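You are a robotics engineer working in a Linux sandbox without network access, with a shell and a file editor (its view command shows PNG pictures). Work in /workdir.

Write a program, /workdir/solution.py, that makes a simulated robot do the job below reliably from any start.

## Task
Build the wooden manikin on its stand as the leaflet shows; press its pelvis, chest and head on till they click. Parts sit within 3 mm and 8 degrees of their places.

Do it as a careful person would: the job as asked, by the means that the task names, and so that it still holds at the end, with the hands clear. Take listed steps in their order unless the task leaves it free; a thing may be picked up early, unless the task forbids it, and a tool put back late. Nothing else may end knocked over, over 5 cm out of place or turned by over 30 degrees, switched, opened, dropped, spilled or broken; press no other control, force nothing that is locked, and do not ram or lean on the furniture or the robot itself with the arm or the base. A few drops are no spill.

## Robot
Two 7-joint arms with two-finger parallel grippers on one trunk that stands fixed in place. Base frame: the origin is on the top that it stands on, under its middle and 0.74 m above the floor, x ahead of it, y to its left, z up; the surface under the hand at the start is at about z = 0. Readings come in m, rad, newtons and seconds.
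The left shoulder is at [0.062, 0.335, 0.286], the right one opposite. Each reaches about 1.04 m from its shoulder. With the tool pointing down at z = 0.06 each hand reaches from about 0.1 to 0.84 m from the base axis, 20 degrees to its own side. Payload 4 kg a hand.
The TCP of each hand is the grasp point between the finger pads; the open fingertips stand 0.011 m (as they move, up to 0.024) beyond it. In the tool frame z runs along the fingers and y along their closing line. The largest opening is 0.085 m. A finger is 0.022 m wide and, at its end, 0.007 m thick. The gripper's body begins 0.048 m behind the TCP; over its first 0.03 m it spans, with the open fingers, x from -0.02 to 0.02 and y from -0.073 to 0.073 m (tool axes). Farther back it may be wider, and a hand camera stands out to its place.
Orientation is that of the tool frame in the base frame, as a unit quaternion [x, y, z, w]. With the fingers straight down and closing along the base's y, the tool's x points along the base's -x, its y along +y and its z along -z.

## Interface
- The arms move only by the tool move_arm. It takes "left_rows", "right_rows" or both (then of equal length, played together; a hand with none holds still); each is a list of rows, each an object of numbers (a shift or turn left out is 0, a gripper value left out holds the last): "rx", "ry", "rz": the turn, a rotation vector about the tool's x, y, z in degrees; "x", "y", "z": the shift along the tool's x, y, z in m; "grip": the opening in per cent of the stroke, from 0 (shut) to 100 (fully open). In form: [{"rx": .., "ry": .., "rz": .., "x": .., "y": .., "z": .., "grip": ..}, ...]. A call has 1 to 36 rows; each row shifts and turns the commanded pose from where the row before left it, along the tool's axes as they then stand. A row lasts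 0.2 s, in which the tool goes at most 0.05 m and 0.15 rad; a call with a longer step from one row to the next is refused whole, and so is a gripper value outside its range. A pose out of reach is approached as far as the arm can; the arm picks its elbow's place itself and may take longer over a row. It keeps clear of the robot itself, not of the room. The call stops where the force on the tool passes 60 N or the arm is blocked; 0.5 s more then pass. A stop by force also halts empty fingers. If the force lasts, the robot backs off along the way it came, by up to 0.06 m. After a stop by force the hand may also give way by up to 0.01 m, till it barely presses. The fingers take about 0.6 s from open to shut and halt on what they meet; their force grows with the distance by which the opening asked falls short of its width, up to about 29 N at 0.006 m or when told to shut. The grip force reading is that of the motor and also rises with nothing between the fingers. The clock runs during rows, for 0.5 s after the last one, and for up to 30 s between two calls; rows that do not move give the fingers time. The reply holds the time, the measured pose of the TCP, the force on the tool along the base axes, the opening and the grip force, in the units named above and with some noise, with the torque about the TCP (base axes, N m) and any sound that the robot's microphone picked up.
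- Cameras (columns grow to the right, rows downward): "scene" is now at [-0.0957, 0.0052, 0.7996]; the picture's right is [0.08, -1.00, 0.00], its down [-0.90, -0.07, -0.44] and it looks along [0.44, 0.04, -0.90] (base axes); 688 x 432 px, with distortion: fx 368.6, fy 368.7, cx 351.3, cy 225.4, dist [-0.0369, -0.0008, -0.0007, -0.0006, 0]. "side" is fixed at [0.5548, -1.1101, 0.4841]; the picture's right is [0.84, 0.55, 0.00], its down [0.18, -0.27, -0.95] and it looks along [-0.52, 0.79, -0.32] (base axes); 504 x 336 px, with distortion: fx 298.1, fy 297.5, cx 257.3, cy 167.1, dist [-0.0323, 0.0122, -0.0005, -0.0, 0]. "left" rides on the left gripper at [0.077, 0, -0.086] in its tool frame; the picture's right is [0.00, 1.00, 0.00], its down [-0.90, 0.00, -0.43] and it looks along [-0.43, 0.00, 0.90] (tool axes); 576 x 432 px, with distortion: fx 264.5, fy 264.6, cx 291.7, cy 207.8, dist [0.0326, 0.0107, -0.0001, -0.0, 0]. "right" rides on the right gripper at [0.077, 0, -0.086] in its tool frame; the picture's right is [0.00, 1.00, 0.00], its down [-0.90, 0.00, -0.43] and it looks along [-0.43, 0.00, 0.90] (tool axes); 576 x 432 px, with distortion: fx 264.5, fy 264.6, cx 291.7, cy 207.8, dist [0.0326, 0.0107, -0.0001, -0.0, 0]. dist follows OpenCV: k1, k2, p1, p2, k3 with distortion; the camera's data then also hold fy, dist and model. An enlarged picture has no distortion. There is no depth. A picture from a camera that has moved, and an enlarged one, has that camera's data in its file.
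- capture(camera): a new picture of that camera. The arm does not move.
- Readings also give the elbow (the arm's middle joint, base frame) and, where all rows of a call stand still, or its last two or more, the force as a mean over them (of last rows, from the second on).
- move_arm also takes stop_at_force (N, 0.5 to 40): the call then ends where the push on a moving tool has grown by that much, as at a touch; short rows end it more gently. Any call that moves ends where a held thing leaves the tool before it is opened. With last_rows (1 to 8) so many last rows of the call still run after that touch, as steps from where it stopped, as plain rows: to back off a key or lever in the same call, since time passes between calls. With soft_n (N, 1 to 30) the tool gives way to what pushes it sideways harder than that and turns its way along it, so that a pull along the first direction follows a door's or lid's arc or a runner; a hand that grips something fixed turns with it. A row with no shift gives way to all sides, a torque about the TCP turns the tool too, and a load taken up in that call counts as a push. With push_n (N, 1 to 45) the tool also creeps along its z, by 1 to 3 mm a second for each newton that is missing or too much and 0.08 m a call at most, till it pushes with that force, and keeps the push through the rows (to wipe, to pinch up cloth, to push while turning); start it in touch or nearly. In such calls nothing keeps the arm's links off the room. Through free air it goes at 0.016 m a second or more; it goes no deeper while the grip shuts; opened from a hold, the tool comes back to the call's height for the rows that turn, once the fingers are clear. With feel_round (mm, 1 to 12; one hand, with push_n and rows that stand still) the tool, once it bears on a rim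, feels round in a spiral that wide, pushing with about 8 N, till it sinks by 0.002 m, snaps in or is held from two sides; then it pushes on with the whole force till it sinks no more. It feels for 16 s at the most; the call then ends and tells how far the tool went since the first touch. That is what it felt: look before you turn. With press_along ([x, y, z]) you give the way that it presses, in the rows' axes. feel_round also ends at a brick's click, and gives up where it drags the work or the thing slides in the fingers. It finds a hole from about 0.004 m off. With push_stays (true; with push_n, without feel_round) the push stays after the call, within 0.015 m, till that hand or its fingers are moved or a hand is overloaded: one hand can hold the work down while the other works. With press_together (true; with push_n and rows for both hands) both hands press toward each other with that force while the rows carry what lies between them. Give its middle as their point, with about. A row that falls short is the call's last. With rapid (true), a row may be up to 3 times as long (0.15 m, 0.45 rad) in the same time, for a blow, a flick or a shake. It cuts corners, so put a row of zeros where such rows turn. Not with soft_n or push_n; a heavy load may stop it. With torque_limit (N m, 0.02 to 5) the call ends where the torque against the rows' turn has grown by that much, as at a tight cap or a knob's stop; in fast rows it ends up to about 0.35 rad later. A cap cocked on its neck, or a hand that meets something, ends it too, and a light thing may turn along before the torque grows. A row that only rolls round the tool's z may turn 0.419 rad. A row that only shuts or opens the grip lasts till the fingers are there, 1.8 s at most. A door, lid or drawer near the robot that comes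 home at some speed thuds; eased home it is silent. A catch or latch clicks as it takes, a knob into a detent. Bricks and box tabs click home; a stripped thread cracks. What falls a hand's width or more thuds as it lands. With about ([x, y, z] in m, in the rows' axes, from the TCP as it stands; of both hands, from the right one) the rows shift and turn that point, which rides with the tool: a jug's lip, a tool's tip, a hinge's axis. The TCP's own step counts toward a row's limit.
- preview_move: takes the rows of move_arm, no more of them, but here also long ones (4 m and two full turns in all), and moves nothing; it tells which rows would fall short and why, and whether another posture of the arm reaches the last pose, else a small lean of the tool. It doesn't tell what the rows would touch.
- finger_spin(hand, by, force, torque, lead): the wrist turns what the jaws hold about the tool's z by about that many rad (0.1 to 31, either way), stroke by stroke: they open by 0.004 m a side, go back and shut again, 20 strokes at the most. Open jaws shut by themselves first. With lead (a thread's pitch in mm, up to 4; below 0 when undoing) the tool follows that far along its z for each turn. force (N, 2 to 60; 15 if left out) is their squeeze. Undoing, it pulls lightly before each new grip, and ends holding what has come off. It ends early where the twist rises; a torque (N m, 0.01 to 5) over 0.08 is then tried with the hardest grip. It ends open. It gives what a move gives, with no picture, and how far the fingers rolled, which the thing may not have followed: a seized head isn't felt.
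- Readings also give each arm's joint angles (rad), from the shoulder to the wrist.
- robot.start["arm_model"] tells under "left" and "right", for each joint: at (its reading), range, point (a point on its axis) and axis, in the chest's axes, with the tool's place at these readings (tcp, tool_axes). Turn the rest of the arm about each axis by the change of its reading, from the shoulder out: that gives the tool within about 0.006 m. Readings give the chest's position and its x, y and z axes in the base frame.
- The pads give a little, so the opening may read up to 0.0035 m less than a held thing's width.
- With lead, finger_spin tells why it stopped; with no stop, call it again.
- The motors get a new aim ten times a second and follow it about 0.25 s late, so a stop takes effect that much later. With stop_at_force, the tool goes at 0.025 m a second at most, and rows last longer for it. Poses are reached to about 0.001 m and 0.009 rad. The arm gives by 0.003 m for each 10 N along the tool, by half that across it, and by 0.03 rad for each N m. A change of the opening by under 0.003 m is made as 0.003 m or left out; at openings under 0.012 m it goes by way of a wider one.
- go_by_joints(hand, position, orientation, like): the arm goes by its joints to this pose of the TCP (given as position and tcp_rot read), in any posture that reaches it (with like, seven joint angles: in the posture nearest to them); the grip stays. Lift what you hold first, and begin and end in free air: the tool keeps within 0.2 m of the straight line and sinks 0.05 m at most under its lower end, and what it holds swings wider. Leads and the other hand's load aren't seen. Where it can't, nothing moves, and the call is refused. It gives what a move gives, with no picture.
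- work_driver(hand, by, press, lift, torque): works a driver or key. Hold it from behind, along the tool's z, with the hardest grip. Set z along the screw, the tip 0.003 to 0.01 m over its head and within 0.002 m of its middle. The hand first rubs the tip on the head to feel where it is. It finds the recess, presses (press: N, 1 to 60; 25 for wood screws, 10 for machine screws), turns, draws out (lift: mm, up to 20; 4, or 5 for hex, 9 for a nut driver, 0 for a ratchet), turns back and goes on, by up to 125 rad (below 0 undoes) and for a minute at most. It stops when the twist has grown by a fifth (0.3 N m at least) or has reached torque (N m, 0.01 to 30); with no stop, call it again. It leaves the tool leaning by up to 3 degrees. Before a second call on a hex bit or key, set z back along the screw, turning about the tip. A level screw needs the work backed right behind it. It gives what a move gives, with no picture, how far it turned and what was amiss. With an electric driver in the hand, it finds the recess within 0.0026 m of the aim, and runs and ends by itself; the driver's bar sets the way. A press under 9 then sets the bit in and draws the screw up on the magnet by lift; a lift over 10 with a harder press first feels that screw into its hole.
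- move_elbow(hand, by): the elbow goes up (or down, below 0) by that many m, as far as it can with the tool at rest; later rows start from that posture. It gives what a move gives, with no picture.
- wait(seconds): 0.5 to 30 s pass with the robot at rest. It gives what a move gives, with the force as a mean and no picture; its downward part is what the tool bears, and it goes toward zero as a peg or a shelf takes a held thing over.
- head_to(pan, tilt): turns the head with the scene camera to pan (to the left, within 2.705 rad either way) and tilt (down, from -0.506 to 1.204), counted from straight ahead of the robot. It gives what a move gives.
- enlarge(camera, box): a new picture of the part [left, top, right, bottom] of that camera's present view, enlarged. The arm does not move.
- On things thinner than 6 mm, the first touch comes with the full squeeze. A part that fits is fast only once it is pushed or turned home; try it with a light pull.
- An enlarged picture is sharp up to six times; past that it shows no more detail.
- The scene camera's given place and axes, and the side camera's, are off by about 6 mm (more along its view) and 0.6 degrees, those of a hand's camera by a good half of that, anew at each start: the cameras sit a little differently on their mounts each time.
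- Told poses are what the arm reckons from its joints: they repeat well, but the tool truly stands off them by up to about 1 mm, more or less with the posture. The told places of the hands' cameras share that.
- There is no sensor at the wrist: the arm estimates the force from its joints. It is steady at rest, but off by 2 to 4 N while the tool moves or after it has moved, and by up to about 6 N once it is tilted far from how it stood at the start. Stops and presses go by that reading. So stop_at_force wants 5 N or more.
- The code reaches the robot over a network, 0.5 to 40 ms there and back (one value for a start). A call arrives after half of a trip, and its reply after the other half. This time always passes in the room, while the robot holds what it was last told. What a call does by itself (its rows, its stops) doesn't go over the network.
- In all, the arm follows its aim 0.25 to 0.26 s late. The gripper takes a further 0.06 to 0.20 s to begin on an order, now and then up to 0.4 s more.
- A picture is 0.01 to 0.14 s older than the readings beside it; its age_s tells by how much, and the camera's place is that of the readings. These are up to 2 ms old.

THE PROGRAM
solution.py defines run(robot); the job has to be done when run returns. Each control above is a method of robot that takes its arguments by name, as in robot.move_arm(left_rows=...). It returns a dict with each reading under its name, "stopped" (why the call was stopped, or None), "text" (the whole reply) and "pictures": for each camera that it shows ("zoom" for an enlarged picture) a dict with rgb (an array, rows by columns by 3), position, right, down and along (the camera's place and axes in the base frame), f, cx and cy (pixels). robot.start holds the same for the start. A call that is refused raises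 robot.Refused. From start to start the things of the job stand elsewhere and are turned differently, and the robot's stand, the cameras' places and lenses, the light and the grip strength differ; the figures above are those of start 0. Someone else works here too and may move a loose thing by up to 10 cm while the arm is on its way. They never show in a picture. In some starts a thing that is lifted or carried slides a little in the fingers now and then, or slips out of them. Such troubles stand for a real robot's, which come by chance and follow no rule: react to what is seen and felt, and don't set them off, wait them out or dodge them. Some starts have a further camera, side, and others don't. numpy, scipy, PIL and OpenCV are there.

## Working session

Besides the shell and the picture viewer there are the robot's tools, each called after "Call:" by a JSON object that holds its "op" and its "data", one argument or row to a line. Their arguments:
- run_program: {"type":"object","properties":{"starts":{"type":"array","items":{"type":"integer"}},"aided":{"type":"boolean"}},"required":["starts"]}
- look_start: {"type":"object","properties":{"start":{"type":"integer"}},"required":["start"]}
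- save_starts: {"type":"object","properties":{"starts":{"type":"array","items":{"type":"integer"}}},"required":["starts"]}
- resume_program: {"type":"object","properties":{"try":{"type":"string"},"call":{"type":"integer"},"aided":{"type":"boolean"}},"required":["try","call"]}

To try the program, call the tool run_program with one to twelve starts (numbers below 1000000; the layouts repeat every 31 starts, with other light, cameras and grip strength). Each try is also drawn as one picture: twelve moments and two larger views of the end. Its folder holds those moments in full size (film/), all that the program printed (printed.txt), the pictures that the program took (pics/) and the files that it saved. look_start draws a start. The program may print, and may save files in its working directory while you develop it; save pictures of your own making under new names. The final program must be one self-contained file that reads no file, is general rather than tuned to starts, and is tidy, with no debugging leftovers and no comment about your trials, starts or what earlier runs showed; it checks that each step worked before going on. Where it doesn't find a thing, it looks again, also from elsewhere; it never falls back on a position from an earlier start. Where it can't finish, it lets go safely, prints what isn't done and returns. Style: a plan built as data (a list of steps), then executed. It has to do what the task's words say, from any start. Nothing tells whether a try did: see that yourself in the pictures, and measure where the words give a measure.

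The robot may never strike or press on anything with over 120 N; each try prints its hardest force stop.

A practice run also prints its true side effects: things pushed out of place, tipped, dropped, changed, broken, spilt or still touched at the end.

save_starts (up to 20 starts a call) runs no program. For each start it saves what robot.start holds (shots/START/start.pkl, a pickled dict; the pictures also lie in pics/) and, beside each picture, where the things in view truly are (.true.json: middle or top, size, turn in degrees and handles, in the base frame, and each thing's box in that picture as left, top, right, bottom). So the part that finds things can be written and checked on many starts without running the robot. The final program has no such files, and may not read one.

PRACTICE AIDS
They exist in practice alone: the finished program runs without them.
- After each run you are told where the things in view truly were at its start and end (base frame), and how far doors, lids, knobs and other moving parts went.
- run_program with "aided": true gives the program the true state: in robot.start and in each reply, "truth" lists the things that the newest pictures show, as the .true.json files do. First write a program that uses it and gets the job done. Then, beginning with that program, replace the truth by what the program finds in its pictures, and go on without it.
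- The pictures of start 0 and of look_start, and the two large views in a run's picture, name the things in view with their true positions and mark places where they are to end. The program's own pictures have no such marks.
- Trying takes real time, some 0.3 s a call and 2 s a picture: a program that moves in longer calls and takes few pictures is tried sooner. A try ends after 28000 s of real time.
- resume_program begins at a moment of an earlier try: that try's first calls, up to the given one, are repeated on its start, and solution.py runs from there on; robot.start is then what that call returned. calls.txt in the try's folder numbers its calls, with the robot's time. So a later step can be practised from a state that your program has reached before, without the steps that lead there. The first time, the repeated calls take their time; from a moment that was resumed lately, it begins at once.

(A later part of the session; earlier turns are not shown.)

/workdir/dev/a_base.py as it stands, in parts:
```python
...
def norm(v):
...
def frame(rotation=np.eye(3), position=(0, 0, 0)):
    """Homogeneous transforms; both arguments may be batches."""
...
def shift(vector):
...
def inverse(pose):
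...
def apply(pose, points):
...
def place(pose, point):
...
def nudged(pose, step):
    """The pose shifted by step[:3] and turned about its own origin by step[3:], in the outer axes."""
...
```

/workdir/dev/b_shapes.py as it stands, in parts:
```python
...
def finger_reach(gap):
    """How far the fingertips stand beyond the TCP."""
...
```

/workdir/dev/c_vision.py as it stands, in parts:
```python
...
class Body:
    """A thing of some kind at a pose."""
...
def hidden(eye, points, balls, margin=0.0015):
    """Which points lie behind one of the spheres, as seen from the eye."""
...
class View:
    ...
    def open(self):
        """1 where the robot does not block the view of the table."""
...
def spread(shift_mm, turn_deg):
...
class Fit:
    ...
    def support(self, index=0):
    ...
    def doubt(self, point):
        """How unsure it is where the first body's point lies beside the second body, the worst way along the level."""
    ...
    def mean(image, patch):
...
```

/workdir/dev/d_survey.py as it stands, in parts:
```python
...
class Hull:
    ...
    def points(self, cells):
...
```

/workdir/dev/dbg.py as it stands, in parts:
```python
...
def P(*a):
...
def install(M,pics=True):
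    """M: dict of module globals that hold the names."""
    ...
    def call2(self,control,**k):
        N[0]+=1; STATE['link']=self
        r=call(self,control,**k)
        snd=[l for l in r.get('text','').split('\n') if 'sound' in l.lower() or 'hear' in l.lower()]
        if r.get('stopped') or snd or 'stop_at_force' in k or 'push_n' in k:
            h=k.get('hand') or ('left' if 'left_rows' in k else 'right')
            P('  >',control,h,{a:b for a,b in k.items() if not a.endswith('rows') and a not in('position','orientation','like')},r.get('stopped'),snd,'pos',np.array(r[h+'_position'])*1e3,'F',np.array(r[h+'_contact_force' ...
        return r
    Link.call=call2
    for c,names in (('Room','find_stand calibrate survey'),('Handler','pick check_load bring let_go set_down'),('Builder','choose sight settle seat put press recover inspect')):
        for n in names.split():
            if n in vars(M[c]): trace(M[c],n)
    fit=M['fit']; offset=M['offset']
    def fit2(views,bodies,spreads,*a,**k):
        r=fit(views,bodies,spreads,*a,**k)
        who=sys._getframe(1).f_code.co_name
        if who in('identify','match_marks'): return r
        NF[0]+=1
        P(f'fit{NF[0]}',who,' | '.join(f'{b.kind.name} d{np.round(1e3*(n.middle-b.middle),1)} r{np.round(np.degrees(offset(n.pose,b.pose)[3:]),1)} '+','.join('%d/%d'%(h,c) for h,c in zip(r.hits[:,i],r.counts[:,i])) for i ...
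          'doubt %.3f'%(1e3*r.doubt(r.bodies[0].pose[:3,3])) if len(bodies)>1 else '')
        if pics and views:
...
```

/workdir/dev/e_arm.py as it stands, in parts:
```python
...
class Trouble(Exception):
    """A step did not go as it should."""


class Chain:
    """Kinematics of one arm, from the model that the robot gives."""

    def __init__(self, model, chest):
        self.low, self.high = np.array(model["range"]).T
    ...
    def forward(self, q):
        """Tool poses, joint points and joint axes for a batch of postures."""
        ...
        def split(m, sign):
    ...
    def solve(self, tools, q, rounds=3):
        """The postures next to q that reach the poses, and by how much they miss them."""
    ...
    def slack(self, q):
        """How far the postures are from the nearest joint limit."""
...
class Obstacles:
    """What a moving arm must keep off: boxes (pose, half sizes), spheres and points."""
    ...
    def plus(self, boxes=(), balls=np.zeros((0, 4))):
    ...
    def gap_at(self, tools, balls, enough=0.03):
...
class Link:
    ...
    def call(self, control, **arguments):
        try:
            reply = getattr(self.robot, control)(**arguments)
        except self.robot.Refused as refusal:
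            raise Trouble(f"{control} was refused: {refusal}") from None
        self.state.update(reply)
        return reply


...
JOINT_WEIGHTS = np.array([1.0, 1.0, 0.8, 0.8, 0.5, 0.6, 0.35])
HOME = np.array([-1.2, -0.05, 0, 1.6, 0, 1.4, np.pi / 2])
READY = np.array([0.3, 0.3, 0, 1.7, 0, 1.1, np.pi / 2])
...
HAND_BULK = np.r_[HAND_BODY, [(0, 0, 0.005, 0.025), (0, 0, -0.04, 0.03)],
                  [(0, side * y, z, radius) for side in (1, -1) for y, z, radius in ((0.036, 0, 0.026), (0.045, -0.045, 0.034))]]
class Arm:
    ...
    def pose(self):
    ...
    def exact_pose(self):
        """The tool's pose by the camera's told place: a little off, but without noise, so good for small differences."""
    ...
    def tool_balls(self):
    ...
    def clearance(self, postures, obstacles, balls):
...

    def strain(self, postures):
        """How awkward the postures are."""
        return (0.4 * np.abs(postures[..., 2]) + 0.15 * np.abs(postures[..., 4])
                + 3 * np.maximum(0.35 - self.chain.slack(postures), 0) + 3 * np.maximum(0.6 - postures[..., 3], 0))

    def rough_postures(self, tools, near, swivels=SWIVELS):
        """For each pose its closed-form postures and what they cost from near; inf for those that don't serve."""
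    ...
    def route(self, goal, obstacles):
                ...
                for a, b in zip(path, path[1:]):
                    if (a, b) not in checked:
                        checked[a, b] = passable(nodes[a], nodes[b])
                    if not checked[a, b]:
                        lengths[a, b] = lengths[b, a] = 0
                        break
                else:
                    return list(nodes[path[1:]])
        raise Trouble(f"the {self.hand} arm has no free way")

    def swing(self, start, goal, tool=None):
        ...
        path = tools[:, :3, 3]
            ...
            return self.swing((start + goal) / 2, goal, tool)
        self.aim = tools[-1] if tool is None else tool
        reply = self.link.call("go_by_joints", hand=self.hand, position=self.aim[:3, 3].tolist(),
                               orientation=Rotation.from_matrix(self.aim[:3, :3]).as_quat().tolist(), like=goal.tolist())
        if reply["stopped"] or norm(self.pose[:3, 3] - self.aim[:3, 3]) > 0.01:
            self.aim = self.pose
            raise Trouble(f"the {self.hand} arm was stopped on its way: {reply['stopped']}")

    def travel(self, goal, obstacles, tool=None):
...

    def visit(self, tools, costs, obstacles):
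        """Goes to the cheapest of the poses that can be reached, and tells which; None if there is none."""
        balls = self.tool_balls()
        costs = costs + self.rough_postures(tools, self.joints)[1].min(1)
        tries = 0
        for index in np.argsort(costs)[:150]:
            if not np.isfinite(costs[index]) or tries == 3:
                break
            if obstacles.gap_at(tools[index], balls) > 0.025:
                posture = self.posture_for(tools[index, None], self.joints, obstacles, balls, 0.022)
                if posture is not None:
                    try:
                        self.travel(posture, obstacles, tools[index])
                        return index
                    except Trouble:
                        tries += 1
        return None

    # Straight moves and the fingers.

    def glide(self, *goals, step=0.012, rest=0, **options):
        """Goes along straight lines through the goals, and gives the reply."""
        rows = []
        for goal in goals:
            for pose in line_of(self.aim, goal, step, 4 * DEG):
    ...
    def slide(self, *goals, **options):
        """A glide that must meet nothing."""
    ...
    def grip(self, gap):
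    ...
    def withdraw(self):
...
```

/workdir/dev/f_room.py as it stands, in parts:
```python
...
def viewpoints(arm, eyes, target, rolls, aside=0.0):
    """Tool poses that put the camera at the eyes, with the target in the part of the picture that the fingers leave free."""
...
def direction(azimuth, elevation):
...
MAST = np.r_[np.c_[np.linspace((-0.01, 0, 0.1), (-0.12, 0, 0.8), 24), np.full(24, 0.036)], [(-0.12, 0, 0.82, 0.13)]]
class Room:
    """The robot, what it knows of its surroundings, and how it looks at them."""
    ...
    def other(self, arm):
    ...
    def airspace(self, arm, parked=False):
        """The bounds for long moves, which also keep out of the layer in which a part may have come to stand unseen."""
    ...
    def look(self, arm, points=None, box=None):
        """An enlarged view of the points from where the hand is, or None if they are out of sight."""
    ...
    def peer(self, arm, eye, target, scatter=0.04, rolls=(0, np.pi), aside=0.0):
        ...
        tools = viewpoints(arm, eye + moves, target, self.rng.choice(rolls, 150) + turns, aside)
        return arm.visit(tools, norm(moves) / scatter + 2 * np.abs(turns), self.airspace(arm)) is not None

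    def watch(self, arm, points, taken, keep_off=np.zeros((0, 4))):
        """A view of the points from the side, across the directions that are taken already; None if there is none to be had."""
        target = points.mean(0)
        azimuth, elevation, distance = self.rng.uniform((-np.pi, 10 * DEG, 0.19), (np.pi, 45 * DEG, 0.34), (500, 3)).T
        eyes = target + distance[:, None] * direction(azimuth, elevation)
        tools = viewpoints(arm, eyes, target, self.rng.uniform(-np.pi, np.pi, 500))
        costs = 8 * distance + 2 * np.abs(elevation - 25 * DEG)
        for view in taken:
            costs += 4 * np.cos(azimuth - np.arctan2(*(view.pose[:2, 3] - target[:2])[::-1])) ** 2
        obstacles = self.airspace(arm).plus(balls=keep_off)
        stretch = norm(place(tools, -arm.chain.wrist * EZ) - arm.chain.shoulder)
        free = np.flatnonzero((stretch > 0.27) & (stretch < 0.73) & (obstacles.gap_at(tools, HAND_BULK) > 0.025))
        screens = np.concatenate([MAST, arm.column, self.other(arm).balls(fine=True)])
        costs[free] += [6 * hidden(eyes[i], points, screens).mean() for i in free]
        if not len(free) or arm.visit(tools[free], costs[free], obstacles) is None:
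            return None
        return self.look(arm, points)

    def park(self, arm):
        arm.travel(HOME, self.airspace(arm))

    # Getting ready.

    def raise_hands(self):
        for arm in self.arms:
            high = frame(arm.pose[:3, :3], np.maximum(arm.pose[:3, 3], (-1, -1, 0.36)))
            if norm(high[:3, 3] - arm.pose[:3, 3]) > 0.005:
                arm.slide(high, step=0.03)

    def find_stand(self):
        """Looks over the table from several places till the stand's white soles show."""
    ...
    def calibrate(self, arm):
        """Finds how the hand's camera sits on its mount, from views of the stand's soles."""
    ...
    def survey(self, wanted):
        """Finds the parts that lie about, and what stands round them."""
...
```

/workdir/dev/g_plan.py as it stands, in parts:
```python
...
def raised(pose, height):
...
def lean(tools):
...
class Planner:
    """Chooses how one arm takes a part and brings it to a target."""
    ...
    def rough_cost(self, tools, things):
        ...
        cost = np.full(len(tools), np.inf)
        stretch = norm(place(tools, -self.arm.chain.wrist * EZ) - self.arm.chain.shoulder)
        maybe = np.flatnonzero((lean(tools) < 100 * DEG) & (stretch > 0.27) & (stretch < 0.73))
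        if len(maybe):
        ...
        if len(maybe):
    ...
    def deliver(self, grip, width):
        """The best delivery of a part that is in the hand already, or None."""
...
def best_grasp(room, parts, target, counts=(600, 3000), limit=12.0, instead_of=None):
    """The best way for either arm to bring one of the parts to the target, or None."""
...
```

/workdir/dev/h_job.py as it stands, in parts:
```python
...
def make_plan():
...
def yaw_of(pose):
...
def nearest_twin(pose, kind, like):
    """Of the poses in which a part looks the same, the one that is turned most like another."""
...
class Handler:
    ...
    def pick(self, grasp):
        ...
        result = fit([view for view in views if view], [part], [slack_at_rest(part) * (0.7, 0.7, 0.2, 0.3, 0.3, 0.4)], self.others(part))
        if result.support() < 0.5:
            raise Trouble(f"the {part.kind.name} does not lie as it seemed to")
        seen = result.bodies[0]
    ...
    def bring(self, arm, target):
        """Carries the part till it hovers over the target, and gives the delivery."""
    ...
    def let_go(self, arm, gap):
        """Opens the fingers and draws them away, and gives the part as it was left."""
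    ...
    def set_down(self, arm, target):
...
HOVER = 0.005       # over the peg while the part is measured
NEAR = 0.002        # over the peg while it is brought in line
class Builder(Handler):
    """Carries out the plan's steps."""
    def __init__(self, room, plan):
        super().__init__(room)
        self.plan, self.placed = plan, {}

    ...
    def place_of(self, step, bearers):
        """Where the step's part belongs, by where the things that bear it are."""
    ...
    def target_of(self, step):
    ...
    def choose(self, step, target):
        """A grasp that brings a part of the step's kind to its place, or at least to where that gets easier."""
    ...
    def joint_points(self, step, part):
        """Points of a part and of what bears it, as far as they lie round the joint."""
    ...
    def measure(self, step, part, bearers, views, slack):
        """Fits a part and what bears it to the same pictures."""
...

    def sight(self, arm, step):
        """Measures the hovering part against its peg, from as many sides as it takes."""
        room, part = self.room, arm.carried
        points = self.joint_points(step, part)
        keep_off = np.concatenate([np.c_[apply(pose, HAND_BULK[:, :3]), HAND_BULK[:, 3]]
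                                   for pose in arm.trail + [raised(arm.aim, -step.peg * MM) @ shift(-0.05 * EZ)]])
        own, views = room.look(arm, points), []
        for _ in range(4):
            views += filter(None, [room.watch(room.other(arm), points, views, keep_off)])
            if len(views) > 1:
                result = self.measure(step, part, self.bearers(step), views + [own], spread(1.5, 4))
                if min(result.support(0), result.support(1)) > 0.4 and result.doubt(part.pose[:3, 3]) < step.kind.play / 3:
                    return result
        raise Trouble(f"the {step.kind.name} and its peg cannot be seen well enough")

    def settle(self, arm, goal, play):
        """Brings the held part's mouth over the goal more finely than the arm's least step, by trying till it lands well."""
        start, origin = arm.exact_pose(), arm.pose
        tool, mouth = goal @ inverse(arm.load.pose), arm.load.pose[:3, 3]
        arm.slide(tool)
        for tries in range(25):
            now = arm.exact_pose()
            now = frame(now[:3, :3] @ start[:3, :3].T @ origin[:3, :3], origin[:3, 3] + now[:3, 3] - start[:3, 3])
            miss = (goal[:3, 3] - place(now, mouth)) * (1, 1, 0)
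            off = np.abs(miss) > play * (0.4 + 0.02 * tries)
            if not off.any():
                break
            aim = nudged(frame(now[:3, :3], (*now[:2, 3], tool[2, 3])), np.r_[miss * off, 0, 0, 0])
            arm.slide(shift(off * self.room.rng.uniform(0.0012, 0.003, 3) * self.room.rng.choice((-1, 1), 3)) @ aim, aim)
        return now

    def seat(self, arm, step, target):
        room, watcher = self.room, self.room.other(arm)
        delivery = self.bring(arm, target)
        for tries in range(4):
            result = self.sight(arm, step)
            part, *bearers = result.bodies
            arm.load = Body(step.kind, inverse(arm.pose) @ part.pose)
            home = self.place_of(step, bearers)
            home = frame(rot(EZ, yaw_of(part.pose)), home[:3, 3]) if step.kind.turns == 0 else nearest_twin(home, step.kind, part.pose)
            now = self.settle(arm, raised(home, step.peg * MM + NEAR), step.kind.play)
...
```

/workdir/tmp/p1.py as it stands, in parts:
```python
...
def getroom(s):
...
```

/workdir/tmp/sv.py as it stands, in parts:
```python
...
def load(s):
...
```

```bash
cd /workdir; cat tmp/p1.py; ls runs/012_start1 runs/012_start1/*/ | head -40; tail -12 runs/012_start1/calls.txt | cut -c1-300
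```

```text
from sv import *
from g_plan import *
import os
W=[FOOT,SHIN,THIGH,UPPER_ARM,FOREARM]*2+[PELVIS,WAIST,CHEST,HEAD]
def getroom(s):
    st=pickle.load(open(f'/workdir/shots/{s}/start.pkl','rb'))
    class R: start=st
    room=Room(R); V,room.stand=load(s)
    x,y=room.stand.pose[:2,3]
    room.furniture = [box_between((x + 0.47, -2, 0), (2, 2, 2)), box_between((-1, y + 0.97, 0), (2, 2, 2)),box_between((-0.05, -2, 0), (1, y - 0.47, 0.16)),box_between((0.42, -2, 0), (1, y - 0.47, 0.28))]
    fn=f'/workdir/tmp/room{s}.pkl'
    if not os.path.exists(fn):
        room.overview=lambda:V; room.survey(W)
        pickle.dump(([(KINDS.index(b.kind),b.pose) for b in room.loose],room.boards,room.clutter,room.unseen),open(fn,'wb'))
    L,room.boards,room.clutter,room.unseen=pickle.load(open(fn,'rb'))
    room.loose=[Body(KINDS[k],p) for k,p in L]
    return room
STEPS=[(FOOT,17,0,6.5),(FOOT,-17,0,6.5),(SHIN,17,22,10),(SHIN,-17,22,10),(THIGH,17,83,10),(THIGH,-17,83,10),(PELVIS,0,146,16),(WAIST,0,179,30),(CHEST,0,197,12),(HEAD,0,257,11),(UPPER_ARM,38,235,8.5),(UPPER_ARM,-38,235,8.5),(FOREARM,93,236,10),(FOREARM,-93,236,10)]
if __name__=='__main__':
  for s in map(int,sys.argv[1:]):
    room=getroom(s); o=[]; t0=time.time()
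    for kind,x,z,peg in STEPS:
        pose=room.stand.pose@frame(rot(EZ,np.pi*(kind is UPPER_ARM and x<0)),(x*MM,0,z*MM))
        T=Target(pose,(peg+5)*MM,symmetries(kind)); t=time.time()
        parts=[p for p in room.loose if p.kind is kind]
        g=best_grasp(room,parts,T); tag=''
        if g is None or g.cost>7:
            for p in parts:
                d=best_detour(room,p,T,16 if g is None else g.cost-2+2*(tag=='*'))
                if d: g=d; tag='*'
        if g:
            if tag or g.cost>4: o.append('%s%s:%s%.1f/%d'%(kind.name[:4],tag,g.arm.hand[0],g.cost,np.degrees(lean(g.part.pose@inverse(g.grip))))+('p' if g.width<0.008 else '')+('^' if tag and g.target.pose[2,2]>0.99 else ''))
            room.loose.remove(g.part)
        else:
            o.append(kind.name[:4]+':NONE'); room.loose.remove(parts[0])
        room.built.append(Body(kind,pose))
    print(s,'%.0fs'%(time.time()-t0),' '.join(o),flush=True)
runs/012_start1:
calls.txt
film
film.png
fits
log.txt
pics
printed.txt
solution.py

runs/012_start1/film/:
00_0s.png
01_18s.png
02_30s.png
03_56s.png
04_77s.png
05_90s.png
06_116s.png
07_142s.png
08_169s.png
09_201s.png
10_234s.png
11_256s.png

runs/012_start1/fits/:
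1.jpg
2.jpg
3.jpg

runs/012_start1/pics/:
000_left.json
000_left.png
000_right.json
000_right.png
000_scene.json
000_scene.png
000_side.json
000_side.png
006_zoom.json
006_zoom.png
80 243.2 s move_arm
81 244.5 s move_arm
82 245.6 s move_arm
83 246.7 s move_arm
84 248.9 s move_arm
85 248.9 s enlarge
86 252.0 s go_by_joints
87 253.6 s go_by_joints
88 253.6 s enlarge
89 254.6 s move_arm
90 256.1 s move_arm
91 256.1 s enlarge
```

```bash
cd /workdir/tmp; cat > w1.py <<'E'
from p1 import *
from h_job import *
def setarm(room,arm,q,gap=None):
    t=arm.chain.forward(q)[0]; s=room.link.state
    s[arm.hand+'_joint angles']=q; s[arm.hand+'_position']=t[:3,3]; s[arm.hand+'_tcp_rot']=Rotation.from_matrix(t[:3,:3]).as_quat(); arm.aim=t
    if gap is not None: s[arm.hand+'_finger_gap']=gap
def fake(room):
    def call(control,**k):
        if control=='go_by_joints':
            arm=room.arms[k['hand']=='right']; setarm(room,arm,np.array(k['like'])); room.n+=1
            return {'stopped':None}
    room.link.call=call; room.n=0
    room.look=lambda arm,points=None,box=None: type('V',(),{'pose':arm.pose@arm.mount})
if __name__=='__main__':
  for s in map(int,sys.argv[1:]):
    room=getroom(s); fake(room); plan=make_plan(); B=Builder(room,plan)
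    for step in plan:
        if not isinstance(step,Put): continue
        for a in room.arms: setarm(room,a,HOME,0.085); a.load=None
        T=B.target_of(step); parts=[p for p in room.loose if p.kind is step.kind]
        g=best_grasp(room,parts,T)
        room.loose.remove(g.part if g else parts[0])
        if g:
            arm=g.arm; arm.load=Body(step.kind,g.grip)
            d=Planner(room,arm,g.part,T).deliver(g.grip,g.width)
            if d:
                q=arm.chain.solve(d.way[-1],d.posture,8)[0]; setarm(room,arm,q,g.width); arm.trail=d.way[:2]
                part=arm.carried; points=B.joint_points(step,part)
                keep_off = np.concatenate([np.c_[apply(pose, HAND_BULK[:, :3]), HAND_BULK[:, 3]] for pose in arm.trail + [raised(arm.aim, -step.peg * MM) @ shift(-0.05 * EZ)]])
                views=[]; o=[]
                for i in range(2):
                    t=time.time(); n=room.n
                    v=room.watch(room.other(arm),points,views,keep_off)
                    if v:
                        views.append(v); e=v.pose[:3,3]-points.mean(0)
                        o.append('d%.2f az%.0f el%.0f %dsw %.1fs'%(norm(e),np.degrees(np.arctan2(e[1],e[0])),np.degrees(np.arcsin(e[2]/norm(e))),room.n-n,time.time()-t))
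                    else: o.append('NONE %.1fs'%(time.time()-t))
                print(s,step,arm.hand,arm.pose[:3,2].round(1),o,flush=True)
        b=Body(step.kind,T.pose); B.placed[step]=b; room.built.append(b)
E
python w1.py 1 4
```

```text
1 put on the left foot left [ 0.2  0.4 -0.9] ['d0.28 az-10 el35 2sw 0.2s', 'd0.34 az-69 el35 1sw 0.0s']
1 put on the right foot left [-0.2 -0.3 -0.9] ['d0.31 az-53 el26 3sw 0.2s', 'd0.34 az-85 el36 1sw 0.1s']
1 put on the left shin left [-0.3  0.6 -0.8] ['d0.29 az-143 el42 3sw 1.5s', 'NONE 0.1s']
1 put on the right shin right [ 0.1 -0.3 -0.9] ['d0.28 az55 el18 1sw 0.1s', 'd0.34 az159 el13 5sw 2.8s']
1 put on the left thigh right [-0.1  0.2 -1. ] ['d0.25 az66 el25 2sw 0.0s', 'd0.33 az142 el14 3sw 1.5s']
1 put on the right thigh right [-0.1 -0.1 -1. ] ['d0.26 az46 el28 1sw 0.1s', 'd0.31 az103 el23 2sw 3.0s']
1 put on the pelvis left [-0.8 -0.  -0.5] ['d0.19 az147 el38 3sw 0.7s', 'd0.24 az-128 el40 1sw 0.0s']
1 put on the waist left [-0. -0. -1.] ['d0.28 az-88 el30 2sw 0.0s', 'NONE 8.0s']
1 put on the chest left [-0.9 -0.  -0.5] ['d0.19 az175 el44 3sw 0.2s', 'd0.21 az-115 el39 1sw 0.1s']
1 put on the head left [-0.7 -0.6 -0.3] ['d0.24 az-58 el23 2sw 0.1s', 'd0.25 az-149 el25 3sw 0.2s']
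1 put on the left upper arm left [-0.   0.2 -1. ] ['d0.32 az-35 el19 2sw 6.8s', 'd0.31 az-136 el22 4sw 2.5s']
1 put on the right upper arm left [ 0.  -0.1 -1. ] ['d0.21 az-67 el22 2sw 0.1s', 'd0.20 az-167 el40 2sw 0.1s']
1 put on the left forearm left [ 0.  -0.1 -1. ] ['d0.24 az-56 el19 1sw 0.0s', 'd0.28 az-146 el23 2sw 3.3s']
1 put on the right forearm left [-0.3 -0.3 -0.9] ['d0.25 az-130 el29 2sw 0.1s', 'd0.23 az-51 el29 3sw 0.6s']
4 put on the left foot left [ 0.2  0.4 -0.9] ['d0.28 az-10 el35 3sw 0.8s', 'd0.29 az-15 el38 1sw 0.0s']
4 put on the right foot right [-0.  -0.4 -0.9] ['NONE 5.6s', 'NONE 0.2s']
4 put on the left shin left [-0.2  0.4 -0.9] ['d0.34 az-51 el43 2sw 3.4s', 'NONE 9.4s']
4 put on the right shin right [ 0.2 -0.5 -0.9] ['d0.31 az64 el29 1sw 0.3s', 'd0.33 az32 el32 1sw 5.9s']
4 put on the left thigh left [-0.1  0.2 -1. ] ['d0.25 az-44 el31 2sw 0.2s', 'NONE 8.1s']
4 put on the right thigh right [ 0.1 -0.1 -1. ] ['d0.24 az92 el13 1sw 0.1s', 'd0.34 az170 el21 3sw 3.8s']
4 put on the pelvis left [-0.8 -0.  -0.7] ['d0.22 az-178 el38 3sw 1.0s', 'd0.26 az-118 el37 2sw 0.1s']
4 put on the waist left [-0.6 -0.4 -0.7] ['d0.21 az-131 el33 2sw 0.1s', 'd0.20 az-54 el22 2sw 0.1s']
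4 put on the chest left [-0.9 -0.  -0.5] ['d0.21 az-131 el39 2sw 2.1s', 'NONE 6.3s']
4 put on the head right [-0.4  0.5 -0.7] ['d0.23 az73 el27 1sw 0.1s', 'd0.21 az165 el29 3sw 1.4s']
4 put on the left upper arm left [-0.  0. -1.] ['d0.25 az-21 el22 2sw 0.2s', 'd0.29 az-81 el17 1sw 0.0s']
4 put on the right upper arm right [ 0. -0. -1.] ['d0.20 az51 el18 1sw 0.1s', 'd0.33 az174 el43 4sw 4.9s']
4 put on the left forearm left [-0.  -0.1 -1. ] ['d0.20 az-28 el21 2sw 0.5s', 'd0.33 az-123 el33 3sw 1.7s']
4 put on the right forearm left [-0.1 -0.1 -1. ] ['d0.25 az-80 el23 2sw 0.1s', 'd0.28 az-135 el21 3sw 1.2s']
```

```bash
cd /workdir/dev; python - <<'E'
import re
s=open('e_arm.py').read()
a=s.index('    def visit(self'); b=s.index('    # Straight moves and the fingers.')
s=s[:a]+'''    def visit(self, tools, costs, obstacles):
        """Goes to the cheapest of the poses that can be reached, and tells whether there was one."""
        balls, failures = self.tool_balls(), 0
        postures, strain = self.rough_postures(tools, self.joints)
        costs = costs[:, None] + strain
        order = np.argsort(costs, axis=None)[:min(np.isfinite(costs).sum(), 4000)]
        for first in range(0, len(order), 200):
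            which, choice = np.unravel_index(order[first:first + 200], costs.shape)
            free = self.clearance(postures[which, choice], obstacles, HAND_BULK) > 0.02
            for i, j in zip(which[free], choice[free]):
                if np.isfinite(costs[i, j]):
                    posture, miss = self.chain.solve(tools[i], postures[i, j])
                    if miss < 0.001 and self.chain.slack(posture) > 0.07 and self.clearance(posture[None], obstacles, balls)[0] > 0.02:
                        try:
                            self.travel(posture, obstacles, tools[i])
                            return True
                        except NoWay:
                            failures += 1
                            costs[norm((postures - posture) * JOINT_WEIGHTS) < 1.0] = np.inf
                            if failures == 3:
                                return False
        return False

'''+s[b:]
s=s.replace('''    """A step did not go as it should."""

''','''    """A step did not go as it should."""


class NoWay(Trouble):
    """A move cannot be made, and nothing has been met."""

''',1)
s=s.replace('raise Trouble(f"{control} was refused','raise NoWay(f"{control} was refused').replace('raise Trouble(f"the {self.hand} arm has no free way")','raise NoWay(f"the {self.hand} arm has no free way")')
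open('e_arm.py','w').write(s)
s=open('f_room.py').read()
s=s.replace("self.airspace(arm)) is not None","self.airspace(arm))")
a=s.index('    def watch(self'); b=s.index('    def park(self')
s=s[:a]+'''    def watch(self, arm, points, taken, keep_off=np.zeros((0, 4))):
        """A view of the points from the side, across the directions that are taken already; None if there is none to be had."""
        target, count = points.mean(0), 2500
        nearest = 0.13 + 1.1 * norm(points - target).max()
        azimuth, elevation, distance = self.rng.uniform((-np.pi, 8 * DEG, nearest), (np.pi, 50 * DEG, nearest + 0.22), (count, 3)).T
        eyes = target + distance[:, None] * direction(azimuth, elevation)
        tools = viewpoints(arm, eyes, target, self.rng.uniform(-np.pi, np.pi, count), self.rng.uniform(-25, 25, count) * DEG)
        costs = 8 * distance + 2 * np.abs(elevation - 22 * DEG)
        for view in taken:
            costs += 4 * np.cos(azimuth - np.arctan2(*(view.pose[:2, 3] - target[:2])[::-1])) ** 2
        obstacles = self.airspace(arm).plus(balls=keep_off)
        free = np.flatnonzero(arm.within_reach(tools))
        free = free[obstacles.gap_at(tools[free], HAND_BULK) > 0.02] if len(free) else free
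        screens = np.concatenate([MAST, arm.column, self.other(arm).balls(fine=True)])
        few = points[::1 + len(points) // 40]
        costs[free] += [6 * hidden(eyes[i], few, screens).mean() for i in free]
        return self.look(arm, points) if len(free) and arm.visit(tools[free], costs[free], obstacles) else None

'''+s[b:]
open('f_room.py','w').write(s)
s=open('e_arm.py').read()
s=s.replace('''    def strain(self, postures):''','''    def within_reach(self, tools):
        stretch = norm(place(tools, -self.chain.wrist * EZ) - self.chain.shoulder)
        return (stretch > 0.27) & (stretch < 0.73)

    def strain(self, postures):''')
open('e_arm.py','w').write(s)
s=open('g_plan.py').read()
s=s.replace('''        stretch = norm(place(tools, -self.arm.chain.wrist * EZ) - self.arm.chain.shoulder)
        maybe = np.flatnonzero((lean(tools) < 100 * DEG) & (stretch > 0.27) & (stretch < 0.73))''','''        maybe = np.flatnonzero((lean(tools) < 100 * DEG) & self.arm.within_reach(tools))''')
open('g_plan.py','w').write(s)
E
cd ../tmp; sed -i 's/for pose in arm.trail + \[raised(arm.aim, -step.peg \* MM) @ shift(-0.05 \* EZ)\]/for pose in (raised(arm.aim,-step.peg*MM), raised(arm.aim, -step.peg * MM) @ shift(-0.05 * EZ))/' w1.py; python w1.py 1 4 | cut -d' ' -f1,5- 
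```

```text
1 left foot left [ 0.2  0.4 -0.9] ['d0.32 az-60 el27 2sw 0.3s', 'd0.22 az33 el37 2sw 0.3s']
1 right foot left [-0.2 -0.4 -0.9] ['d0.27 az-57 el24 2sw 0.1s', 'd0.41 az-149 el22 3sw 1.5s']
1 left shin right [-0.1  0.2 -1. ] ['d0.29 az87 el27 1sw 0.1s', 'd0.28 az29 el30 1sw 0.1s']
1 right shin right [-0.1 -0.4 -0.9] ['d0.34 az76 el18 1sw 0.1s', 'd0.39 az170 el19 4sw 2.2s']
1 left thigh right [-0.1  0.1 -1. ] ['d0.22 az83 el27 1sw 0.1s', 'd0.28 az-5 el33 3sw 0.4s']
1 right thigh right [-0.1 -0.2 -1. ] ['d0.20 az48 el34 2sw 0.1s', 'd0.30 az157 el28 4sw 2.2s']
1 pelvis left [-0.8 -0.  -0.6] ['d0.21 az150 el39 3sw 0.2s', 'd0.21 az-129 el43 1sw 0.1s']
1 waist left [ 0.  0. -1.] ['d0.18 az-47 el9 2sw 0.6s', 'd0.20 az7 el34 2sw 1.7s']
1 chest left [-0.9 -0.  -0.5] ['d0.22 az-156 el32 3sw 0.2s', 'd0.23 az127 el47 2sw 0.1s']
1 head right [-0.8  0.5 -0.4] ['d0.21 az68 el17 1sw 0.1s', 'd0.22 az157 el28 2sw 0.1s']
1 left upper arm left [-0.   0.4 -0.9] ['d0.27 az-27 el28 2sw 0.1s', 'd0.35 az-131 el22 4sw 4.2s']
1 right upper arm left [ 0.  -0.2 -1. ] ['d0.22 az-93 el33 2sw 0.1s', 'd0.22 az-21 el19 1sw 0.1s']
1 left forearm left [-0. -0. -1.] ['d0.21 az-92 el13 1sw 0.1s', 'd0.21 az-15 el22 1sw 0.1s']
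1 right forearm left [-0.1 -0.2 -1. ] ['d0.22 az-84 el16 2sw 0.1s', 'd0.20 az-7 el11 2sw 0.2s']
4 left foot left [ 0.2  0.4 -0.9] ['d0.32 az-60 el27 2sw 0.3s', 'd0.26 az37 el49 2sw 0.2s']
4 right foot right [-0.1 -0.4 -0.9] ['d0.35 az98 el22 1sw 0.1s', 'NONE 8.0s']
4 left shin left [-0.2  0.4 -0.9] ['d0.40 az-46 el28 2sw 2.5s', 'd0.32 az-136 el50 4sw 1.0s']
4 right shin right [-0.1 -0.4 -0.9] ['d0.34 az67 el14 1sw 0.2s', 'd0.41 az166 el10 3sw 5.9s']
4 left thigh left [-0.   0.1 -1. ] ['d0.31 az-75 el21 2sw 0.1s', 'd0.24 az-6 el24 2sw 3.0s']
4 right thigh right [ 0.  -0.1 -1. ] ['d0.27 az91 el23 1sw 0.2s', 'd0.26 az-10 el44 2sw 5.2s']
4 pelvis left [-0.8 -0.  -0.7] ['d0.22 az-165 el42 3sw 0.6s', 'd0.21 az150 el41 2sw 0.1s']
4 waist left [-0.5  0.4 -0.8] ['d0.23 az-54 el21 3sw 0.1s', 'NONE 7.1s']
4 chest left [-0.8 -0.  -0.6] ['d0.21 az-154 el33 3sw 0.2s', 'd0.23 az-98 el40 2sw 0.1s']
4 head right [-0.6  0.5 -0.6] ['d0.22 az65 el23 1sw 0.1s', 'd0.24 az160 el32 2sw 1.1s']
4 left upper arm left [-0.   0.2 -1. ] ['d0.26 az-23 el26 2sw 0.2s', 'd0.22 az-88 el19 2sw 0.1s']
4 right upper arm right [ 0.  -0.1 -1. ] ['d0.23 az20 el27 1sw 0.2s', 'd0.26 az102 el18 1sw 0.1s']
4 left forearm left [-0.1 -0.1 -1. ] ['d0.29 az-91 el14 2sw 0.1s', 'd0.20 az-24 el15 2sw 0.2s']
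4 right forearm left [-0.1 -0.1 -1. ] ['d0.25 az-95 el28 2sw 0.1s', 'd0.24 az-20 el22 2sw 0.4s']
```

```bash
cd /workdir/dev; python - <<'E'
s=open('e_arm.py').read()
s=s.replace('''        self.aim = tools[-1] if tool is None else tool
        reply = self.link.call("go_by_joints", hand=self.hand, position=self.aim[:3, 3].tolist(),
                               orientation=Rotation.from_matrix(self.aim[:3, :3]).as_quat().tolist(), like=goal.tolist())
''','''        aim = tools[-1] if tool is None else tool
        reply = self.link.call("go_by_joints", hand=self.hand, position=aim[:3, 3].tolist(),
                               orientation=Rotation.from_matrix(aim[:3, :3]).as_quat().tolist(), like=goal.tolist())
        self.aim = aim
''')
open('e_arm.py','w').write(s)

s=open('h_job.py').read()
s=s.replace('''        if result.support() < 0.5:
            raise Trouble(f"the {part.kind.name} does not lie as it seemed to")''','''        if result.support() < 0.5 or result.hits[-1, 0] < 0.4 * result.counts[-1, 0]:
            raise Trouble(f"the {part.kind.name} does not lie as it seemed to")''')
a=s.index('    def sight(self')
s=s[:a]+'''    def sight(self, arm, step):
        """Measures the hovering part against its peg, from as many sides as it takes."""
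        room, part, watcher = self.room, arm.carried, self.room.other(arm)
        points = self.joint_points(step, part)
        seated = raised(arm.aim, -step.peg * MM - HOVER)
        keep_off = np.concatenate([np.c_[apply(pose, HAND_BULK[:, :3]), HAND_BULK[:, 3]] for pose in (seated, seated @ shift(-0.05 * EZ))])
        own, views, best = room.look(arm, points), [], None
        for tries in range(3):
            view = room.watch(watcher, points, views, keep_off)
            if view is not None:
                views.append(view)
                result = self.measure(step, part, self.bearers(step), views + [own], spread(1.5, 4))
                best = result if min(result.support(0), result.support(1)) > 0.35 else None
                if best and best.doubt(part.pose[:3, 3]) < step.kind.play / 4:
                    break
        if best is None:
            raise Trouble(f"the {step.kind.name} and its peg cannot be seen well enough")
        return best

    def settle(self, arm, goal, play):
        """Brings the held part's mouth over the goal more finely than the arm's least step, by trying till it lands well."""
        start, origin = arm.exact_pose(), arm.pose
        tool, mouth = goal @ inverse(arm.load.pose), arm.load.pose[:3, 3]
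        arm.slide(tool)
        for tries in range(25):
            now = arm.exact_pose()
            now = frame(now[:3, :3] @ start[:3, :3].T @ origin[:3, :3], origin[:3, 3] + now[:3, 3] - start[:3, 3])
            miss = (goal[:3, 3] - place(now, mouth)) * (1, 1, 0)
            off = np.abs(miss) > play * (0.4 + 0.02 * tries)
            if not off.any():
                break
            aim = nudged(frame(now[:3, :3], (*now[:2, 3], tool[2, 3])), np.r_[miss * off, 0, 0, 0])
            arm.slide(shift(off * self.room.rng.uniform(0.0012, 0.003, 3) * self.room.rng.choice((-1, 1), 3)) @ aim, aim)
        return now

    def height_left(self, arm, step, bearers):
        """How far the held part still stands over its seat."""
        if not arm.holding:
            raise Trouble(f"the {step.kind.name} has left the fingers")
        points = self.joint_points(step, arm.carried)
        part, *bearers = self.measure(step, arm.carried, bearers, [self.room.look(each, points) for each in self.room.arms],
                                      spread((0.5, 0.5, 2), 2)).bodies
        return part.pose[2, 3] - self.place_of(step, bearers)[2, 3]

    def thread(self, arm, step):
        """Lowers the hovering part over its peg; gives its place and its bearers, or None if it did not go on."""
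        part, *bearers = self.sight(arm, step).bodies
        arm.load = Body(step.kind, inverse(arm.pose) @ part.pose)
        home = self.place_of(step, bearers)
        home = frame(rot(EZ, yaw_of(part.pose)), home[:3, 3]) if step.kind.turns == 0 else nearest_twin(home, step.kind, part.pose)
        now = self.settle(arm, raised(home, step.peg * MM + NEAR), step.kind.play)
        way = place(now, arm.load.pose[:3, 3])[2] - home[2, 3] - 0.0006
        arm.trail.append(raised(now, HOVER - NEAR))
        arm.glide(raised(now, -way), step=0.003, stop_at_force=6)
        left = self.height_left(arm, step, bearers)
        if left > 0.0035:
            arm.glide(rest=3, push_n=8, feel_round=2, press_along=(-arm.pose[2, :3]).tolist())
            arm.aim = arm.pose
            left = self.height_left(arm, step, bearers)
        if left > 0.0035:
            arm.slide(arm.trail.pop())
            return None
        return Body(step.kind, home), bearers

    def seat(self, arm, step, target):
        room = self.room
        delivery = self.bring(arm, target)
        threaded = self.thread(arm, step) or self.thread(arm, step) or self.thread(arm, step)
        if threaded is None:
            raise Trouble(f"the {step.kind.name} does not go on its peg")
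        part, bearers = threaded
        self.let_go(arm, delivery.gap)
        self.placed[step] = part
        room.built.append(part)
        seen = self.measure(step, part, bearers, [room.look(each, self.joint_points(step, part)) for each in room.arms], spread((0.5, 0.5, 2), 2))
        if seen.support() < 0.4:
            raise Trouble(f"the {step.kind.name} did not stay on its peg")
        part.pose = nearest_twin(seen.bodies[0].pose, step.kind, room.stand.pose @ step.seat)
        for body, fitted in zip(self.bearers(step), seen.bodies[1:]):
            if body.kind is not STAND:
                body.pose = fitted.pose
        room.make_way(arm)
        arm.withdraw()

    def put(self, step):
        while step not in self.placed:
            target = self.target_of(step)
            grasp = self.choose(step, target)
            self.pick(grasp)
            if grasp.target is target:
                self.seat(grasp.arm, step, target)
            else:
                self.set_down(grasp.arm, grasp.target)

    def press(self, step):
        """Pushes on the part's top with the shut fingertips, harder and harder, till the click is heard."""
        room, part = self.room, self.placed[step.put]
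        top = place(part.pose, part.kind.corners[:, 2].max() * EZ)
        tools = frame(rot(EZ, np.arange(24) * 15 * DEG) @ rot(EY, np.pi), top + (finger_reach(0) + 0.025) * EZ)
        arm = min(room.arms, key=lambda arm: arm.rough_postures(tools, READY)[1].min() + (arm is not self.last_arm))
        room.park(room.other(arm))
        arm.grip(0)
        if not arm.visit(tools, np.zeros(len(tools)), room.airspace(arm)):
            raise Trouble(f"no hand gets over the {part.kind.name}")
        arm.trail = [arm.aim]
        arm.slide(raised(arm.aim, -0.022))
        for force in (10, 18, 26, 34, 42):
            reply = arm.glide(rest=10, push_n=force)
            arm.aim = arm.pose
            if "click" in reply["text"]:
                break
        arm.withdraw()
        self.pressed.add(step)
'''
s=s.replace("self.plan, self.placed = plan, {}","self.plan, self.placed, self.pressed, self.last_arm = plan, {}, set(), None")
open('h_job.py','w').write(s)
s=open('f_room.py').read()
s=s.replace('''    def park(self, arm):
        arm.travel(HOME, self.airspace(arm))
''','''    def park(self, arm):
        arm.travel(HOME, self.airspace(arm))

    def make_way(self, arm):
        """Parks the other arm, so that this one can withdraw."""
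        try:
            self.park(self.other(arm))
        except NoWay:
            if Obstacles([], self.other(arm).balls()).gap_at(np.array(arm.trail), HAND_BULK).min() < 0.005:
                raise
''')
open('f_room.py','w').write(s)
s=open('dbg.py').read()
s=s.replace("""        snd=[l for l in r.get('text','').split('\\n') if 'sound' in l.lower() or 'hear' in l.lower()]""","""        snd=[l for l in r.get('text','').split('\\n') if 'sound' in l.lower() or 'hear' in l.lower() or 'click' in l.lower()]
        if 'push_n' in k or snd: P('   TEXT',{a:b for a,b in r.items() if not a.startswith(('left','right','chest','head','pictures','text','truth'))},[l for l in r['text'].split('\\n') if not l.startswith(('left','right','chest','head'))])""")
s=s.replace("'choose sight settle seat put press recover inspect'","'choose sight settle thread seat put press recover inspect'")
s=s.replace("""    fit=M['fit']""","""    B=M['Builder']; hl=B.height_left
    def hl2(self,arm,step,bearers):
        r=hl(self,arm,step,bearers); P('height_left %.1f'%(r*1e3),'exact',arm.exact_pose()[:3,3]*1e3); return r
    B.height_left=hl2
    st=B.settle
    def st2(self,arm,goal,play):
        n=N[0]; r=st(self,arm,goal,play); P('settled in',(N[0]-n-1)//2,'miss',1e3*(goal[:3,3]-M['place'](r,arm.load.pose[:3,3])),'rot',np.degrees(M['offset'](goal,r@arm.load.pose)[3:]),'exact',arm.exact_pose()[:3,3]*1e3); return r
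    B.settle=st2
    fit=M['fit']""")
open('dbg.py','w').write(s)
E
cat > ../solution.py <<'E'
import sys
sys.path.insert(0,'/workdir/dev')
import h_job, dbg
from h_job import *
dbg.install(vars(h_job))
def run(robot):
    try:
        room=Room(robot); plan=make_plan(); B=Builder(room,plan)
        room.raise_hands(); room.find_stand()
        for a in sorted(room.arms,key=lambda a:-norm(a.chain.shoulder-room.stand.pose[:3,3])): room.calibrate(a)
        B.survey(); dbg.P(len(room.loose))
        n=0
        for step in plan:
            while True:
                try:
                    (B.put if isinstance(step,Put) else B.press)(step); break
                except Trouble as e:
                    n+=1
                    if n>2 or any(a.load for a in room.arms): raise
                    for a in room.arms: a.withdraw()
                    B.survey()
    except Exception as e: dbg.P('END',repr(e))
E
```

```text
(no output)
```

Call:
{"op": "run_program", "data": {
  "starts": [1,4]
}}

```text
start 1: the program ran to its end; ended at 997 s after 539 calls; force stops 0; side effects: none; picture: runs/013_start1/film.png
truly, at the start (base frame, m): manikin foot middle [0.163, 0.123, 0.016], turned -94.0 degrees; manikin shin middle [0.174, 0.264, 0.036], turned 56.0 degrees; manikin thigh middle [0.213, 0.222, 0.05], turned 73.0 degrees; manikin foot middle [0.168, -0.261, 0.016], turned -32.0 degrees; manikin shin middle [0.121, 0.199, 0.036], turned -40.0 degrees; manikin thigh middle [0.435, -0.176, 0.036], turned 158.0 degrees; manikin waist middle [0.427, 0.192, 0.009], turned -45.0 degrees; manikin upper arm middle [0.409, 0.337, 0.008], turned 9.0 degrees; manikin forearm middle [0.281, -0.153, 0.052], turned -90.0 degrees; manikin upper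 arm middle [0.158, -0.15, 0.008], turned -42.0 degrees; manikin forearm middle [0.281, -0.223, 0.052], turned -90.0 degrees; manikin pelvis middle [0.14, -0.027, 0.013], turned 6.0 degrees; manikin chest middle [0.417, -0.27, 0.017], turned -128.0 degrees; manikin head middle [0.438, 0.059, 0.014], turned 89.0 degrees; manikin leaflet middle [0.584, 0.053, 0.133], turned -87.0 degrees; peg board middle [0.283, -0.15, 0.021], turned -90.0 degrees
truly, at the end (base frame, m): manikin foot middle [0.241, 0.022, 0.026], turned -89.0 degrees; manikin shin middle [0.25, 0.056, 0.067], turned 156.0 degrees; manikin thigh middle [0.25, 0.056, 0.128], turned 69.0 degrees; manikin foot middle [0.241, 0.056, 0.026], turned -90.0 degrees; manikin shin middle [0.25, 0.022, 0.067], turned -33.0 degrees; manikin thigh middle [0.25, 0.023, 0.128], turned -109.0 degrees; manikin waist middle [0.427, 0.192, 0.009], turned -45.0 degrees; manikin upper arm middle [0.409, 0.337, 0.008], turned 9.0 degrees; manikin forearm middle [0.281, -0.153, 0.052], turned -90.0 degrees; manikin upper arm middle [0.158, -0.15, 0.008], turned -42.0 degrees; manikin forearm middle [0.281, -0.223, 0.052], turned -90.0 degrees; manikin pelvis middle [0.25, 0.039, 0.188], turned -90.0 degrees; manikin chest middle [0.417, -0.27, 0.017], turned -128.0 degrees; manikin head middle [0.438, 0.059, 0.014], turned 89.0 degrees; manikin stand middle [0.25, 0.039, 0.086], turned -90.0 degrees; peg board middle [0.283, -0.15, 0.021], turned -90.0 degrees

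start 4: the program ran to its end; ended at 970 s after 546 calls; force stops 0; side effects: none; picture: runs/013_start4/film.png
truly, at the start (base frame, m): manikin foot middle [0.16, 0.02, 0.016], turned -153.0 degrees; manikin shin middle [0.127, -0.038, 0.036], turned -107.0 degrees; manikin thigh middle [0.234, 0.293, 0.05], turned -178.0 degrees; manikin foot middle [0.246, -0.206, 0.016], turned 113.0 degrees; manikin shin middle [0.413, -0.024, 0.036], turned 36.0 degrees; manikin thigh middle [0.406, 0.263, 0.036], turned 113.0 degrees; manikin waist middle [0.293, 0.376, 0.023], turned 55.0 degrees; manikin upper arm middle [0.132, 0.17, 0.008], turned -154.0 degrees; manikin forearm middle [0.281, -0.053, 0.052], turned -90.0 degrees; manikin upper arm middle [0.203, -0.115, 0.022], turned -105.0 degrees; manikin forearm middle [0.281, -0.123, 0.052], turned -90.0 degrees; manikin pelvis middle [0.142, 0.453, 0.013], turned 137.0 degrees; manikin chest middle [0.433, 0.166, 0.017], turned -59.0 degrees; manikin head middle [0.389, 0.369, 0.014], turned -61.0 degrees; manikin leaflet middle [0.577, 0.177, 0.133], turned -85.0 degrees; peg board middle [0.283, -0.05, 0.021], turned -90.0 degrees
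truly, at the end (base frame, m): manikin foot middle [0.24, 0.156, 0.026], turned -91.0 degrees; manikin shin middle [0.25, 0.156, 0.067], turned -70.0 degrees; manikin thigh middle [0.25, 0.156, 0.128], turned 34.0 degrees; manikin foot middle [0.24, 0.122, 0.026], turned -92.0 degrees; manikin shin middle [0.249, 0.122, 0.067], turned 147.0 degrees; manikin thigh middle [0.249, 0.122, 0.128], turned 109.0 degrees; manikin waist middle [0.293, 0.376, 0.023], turned 55.0 degrees; manikin upper arm middle [0.132, 0.17, 0.008], turned -154.0 degrees; manikin forearm middle [0.281, -0.053, 0.052], turned -90.0 degrees; manikin upper arm middle [0.203, -0.115, 0.022], turned -105.0 degrees; manikin forearm middle [0.281, -0.123, 0.052], turned -90.0 degrees; manikin pelvis middle [0.25, 0.139, 0.188], turned -90.0 degrees; manikin chest middle [0.433, 0.166, 0.017], turned -59.0 degrees; manikin head middle [0.389, 0.369, 0.014], turned -61.0 degrees; manikin stand middle [0.25, 0.139, 0.086], turned -90.0 degrees; peg board middle [0.283, -0.05, 0.021], turned -90.0 degrees
```

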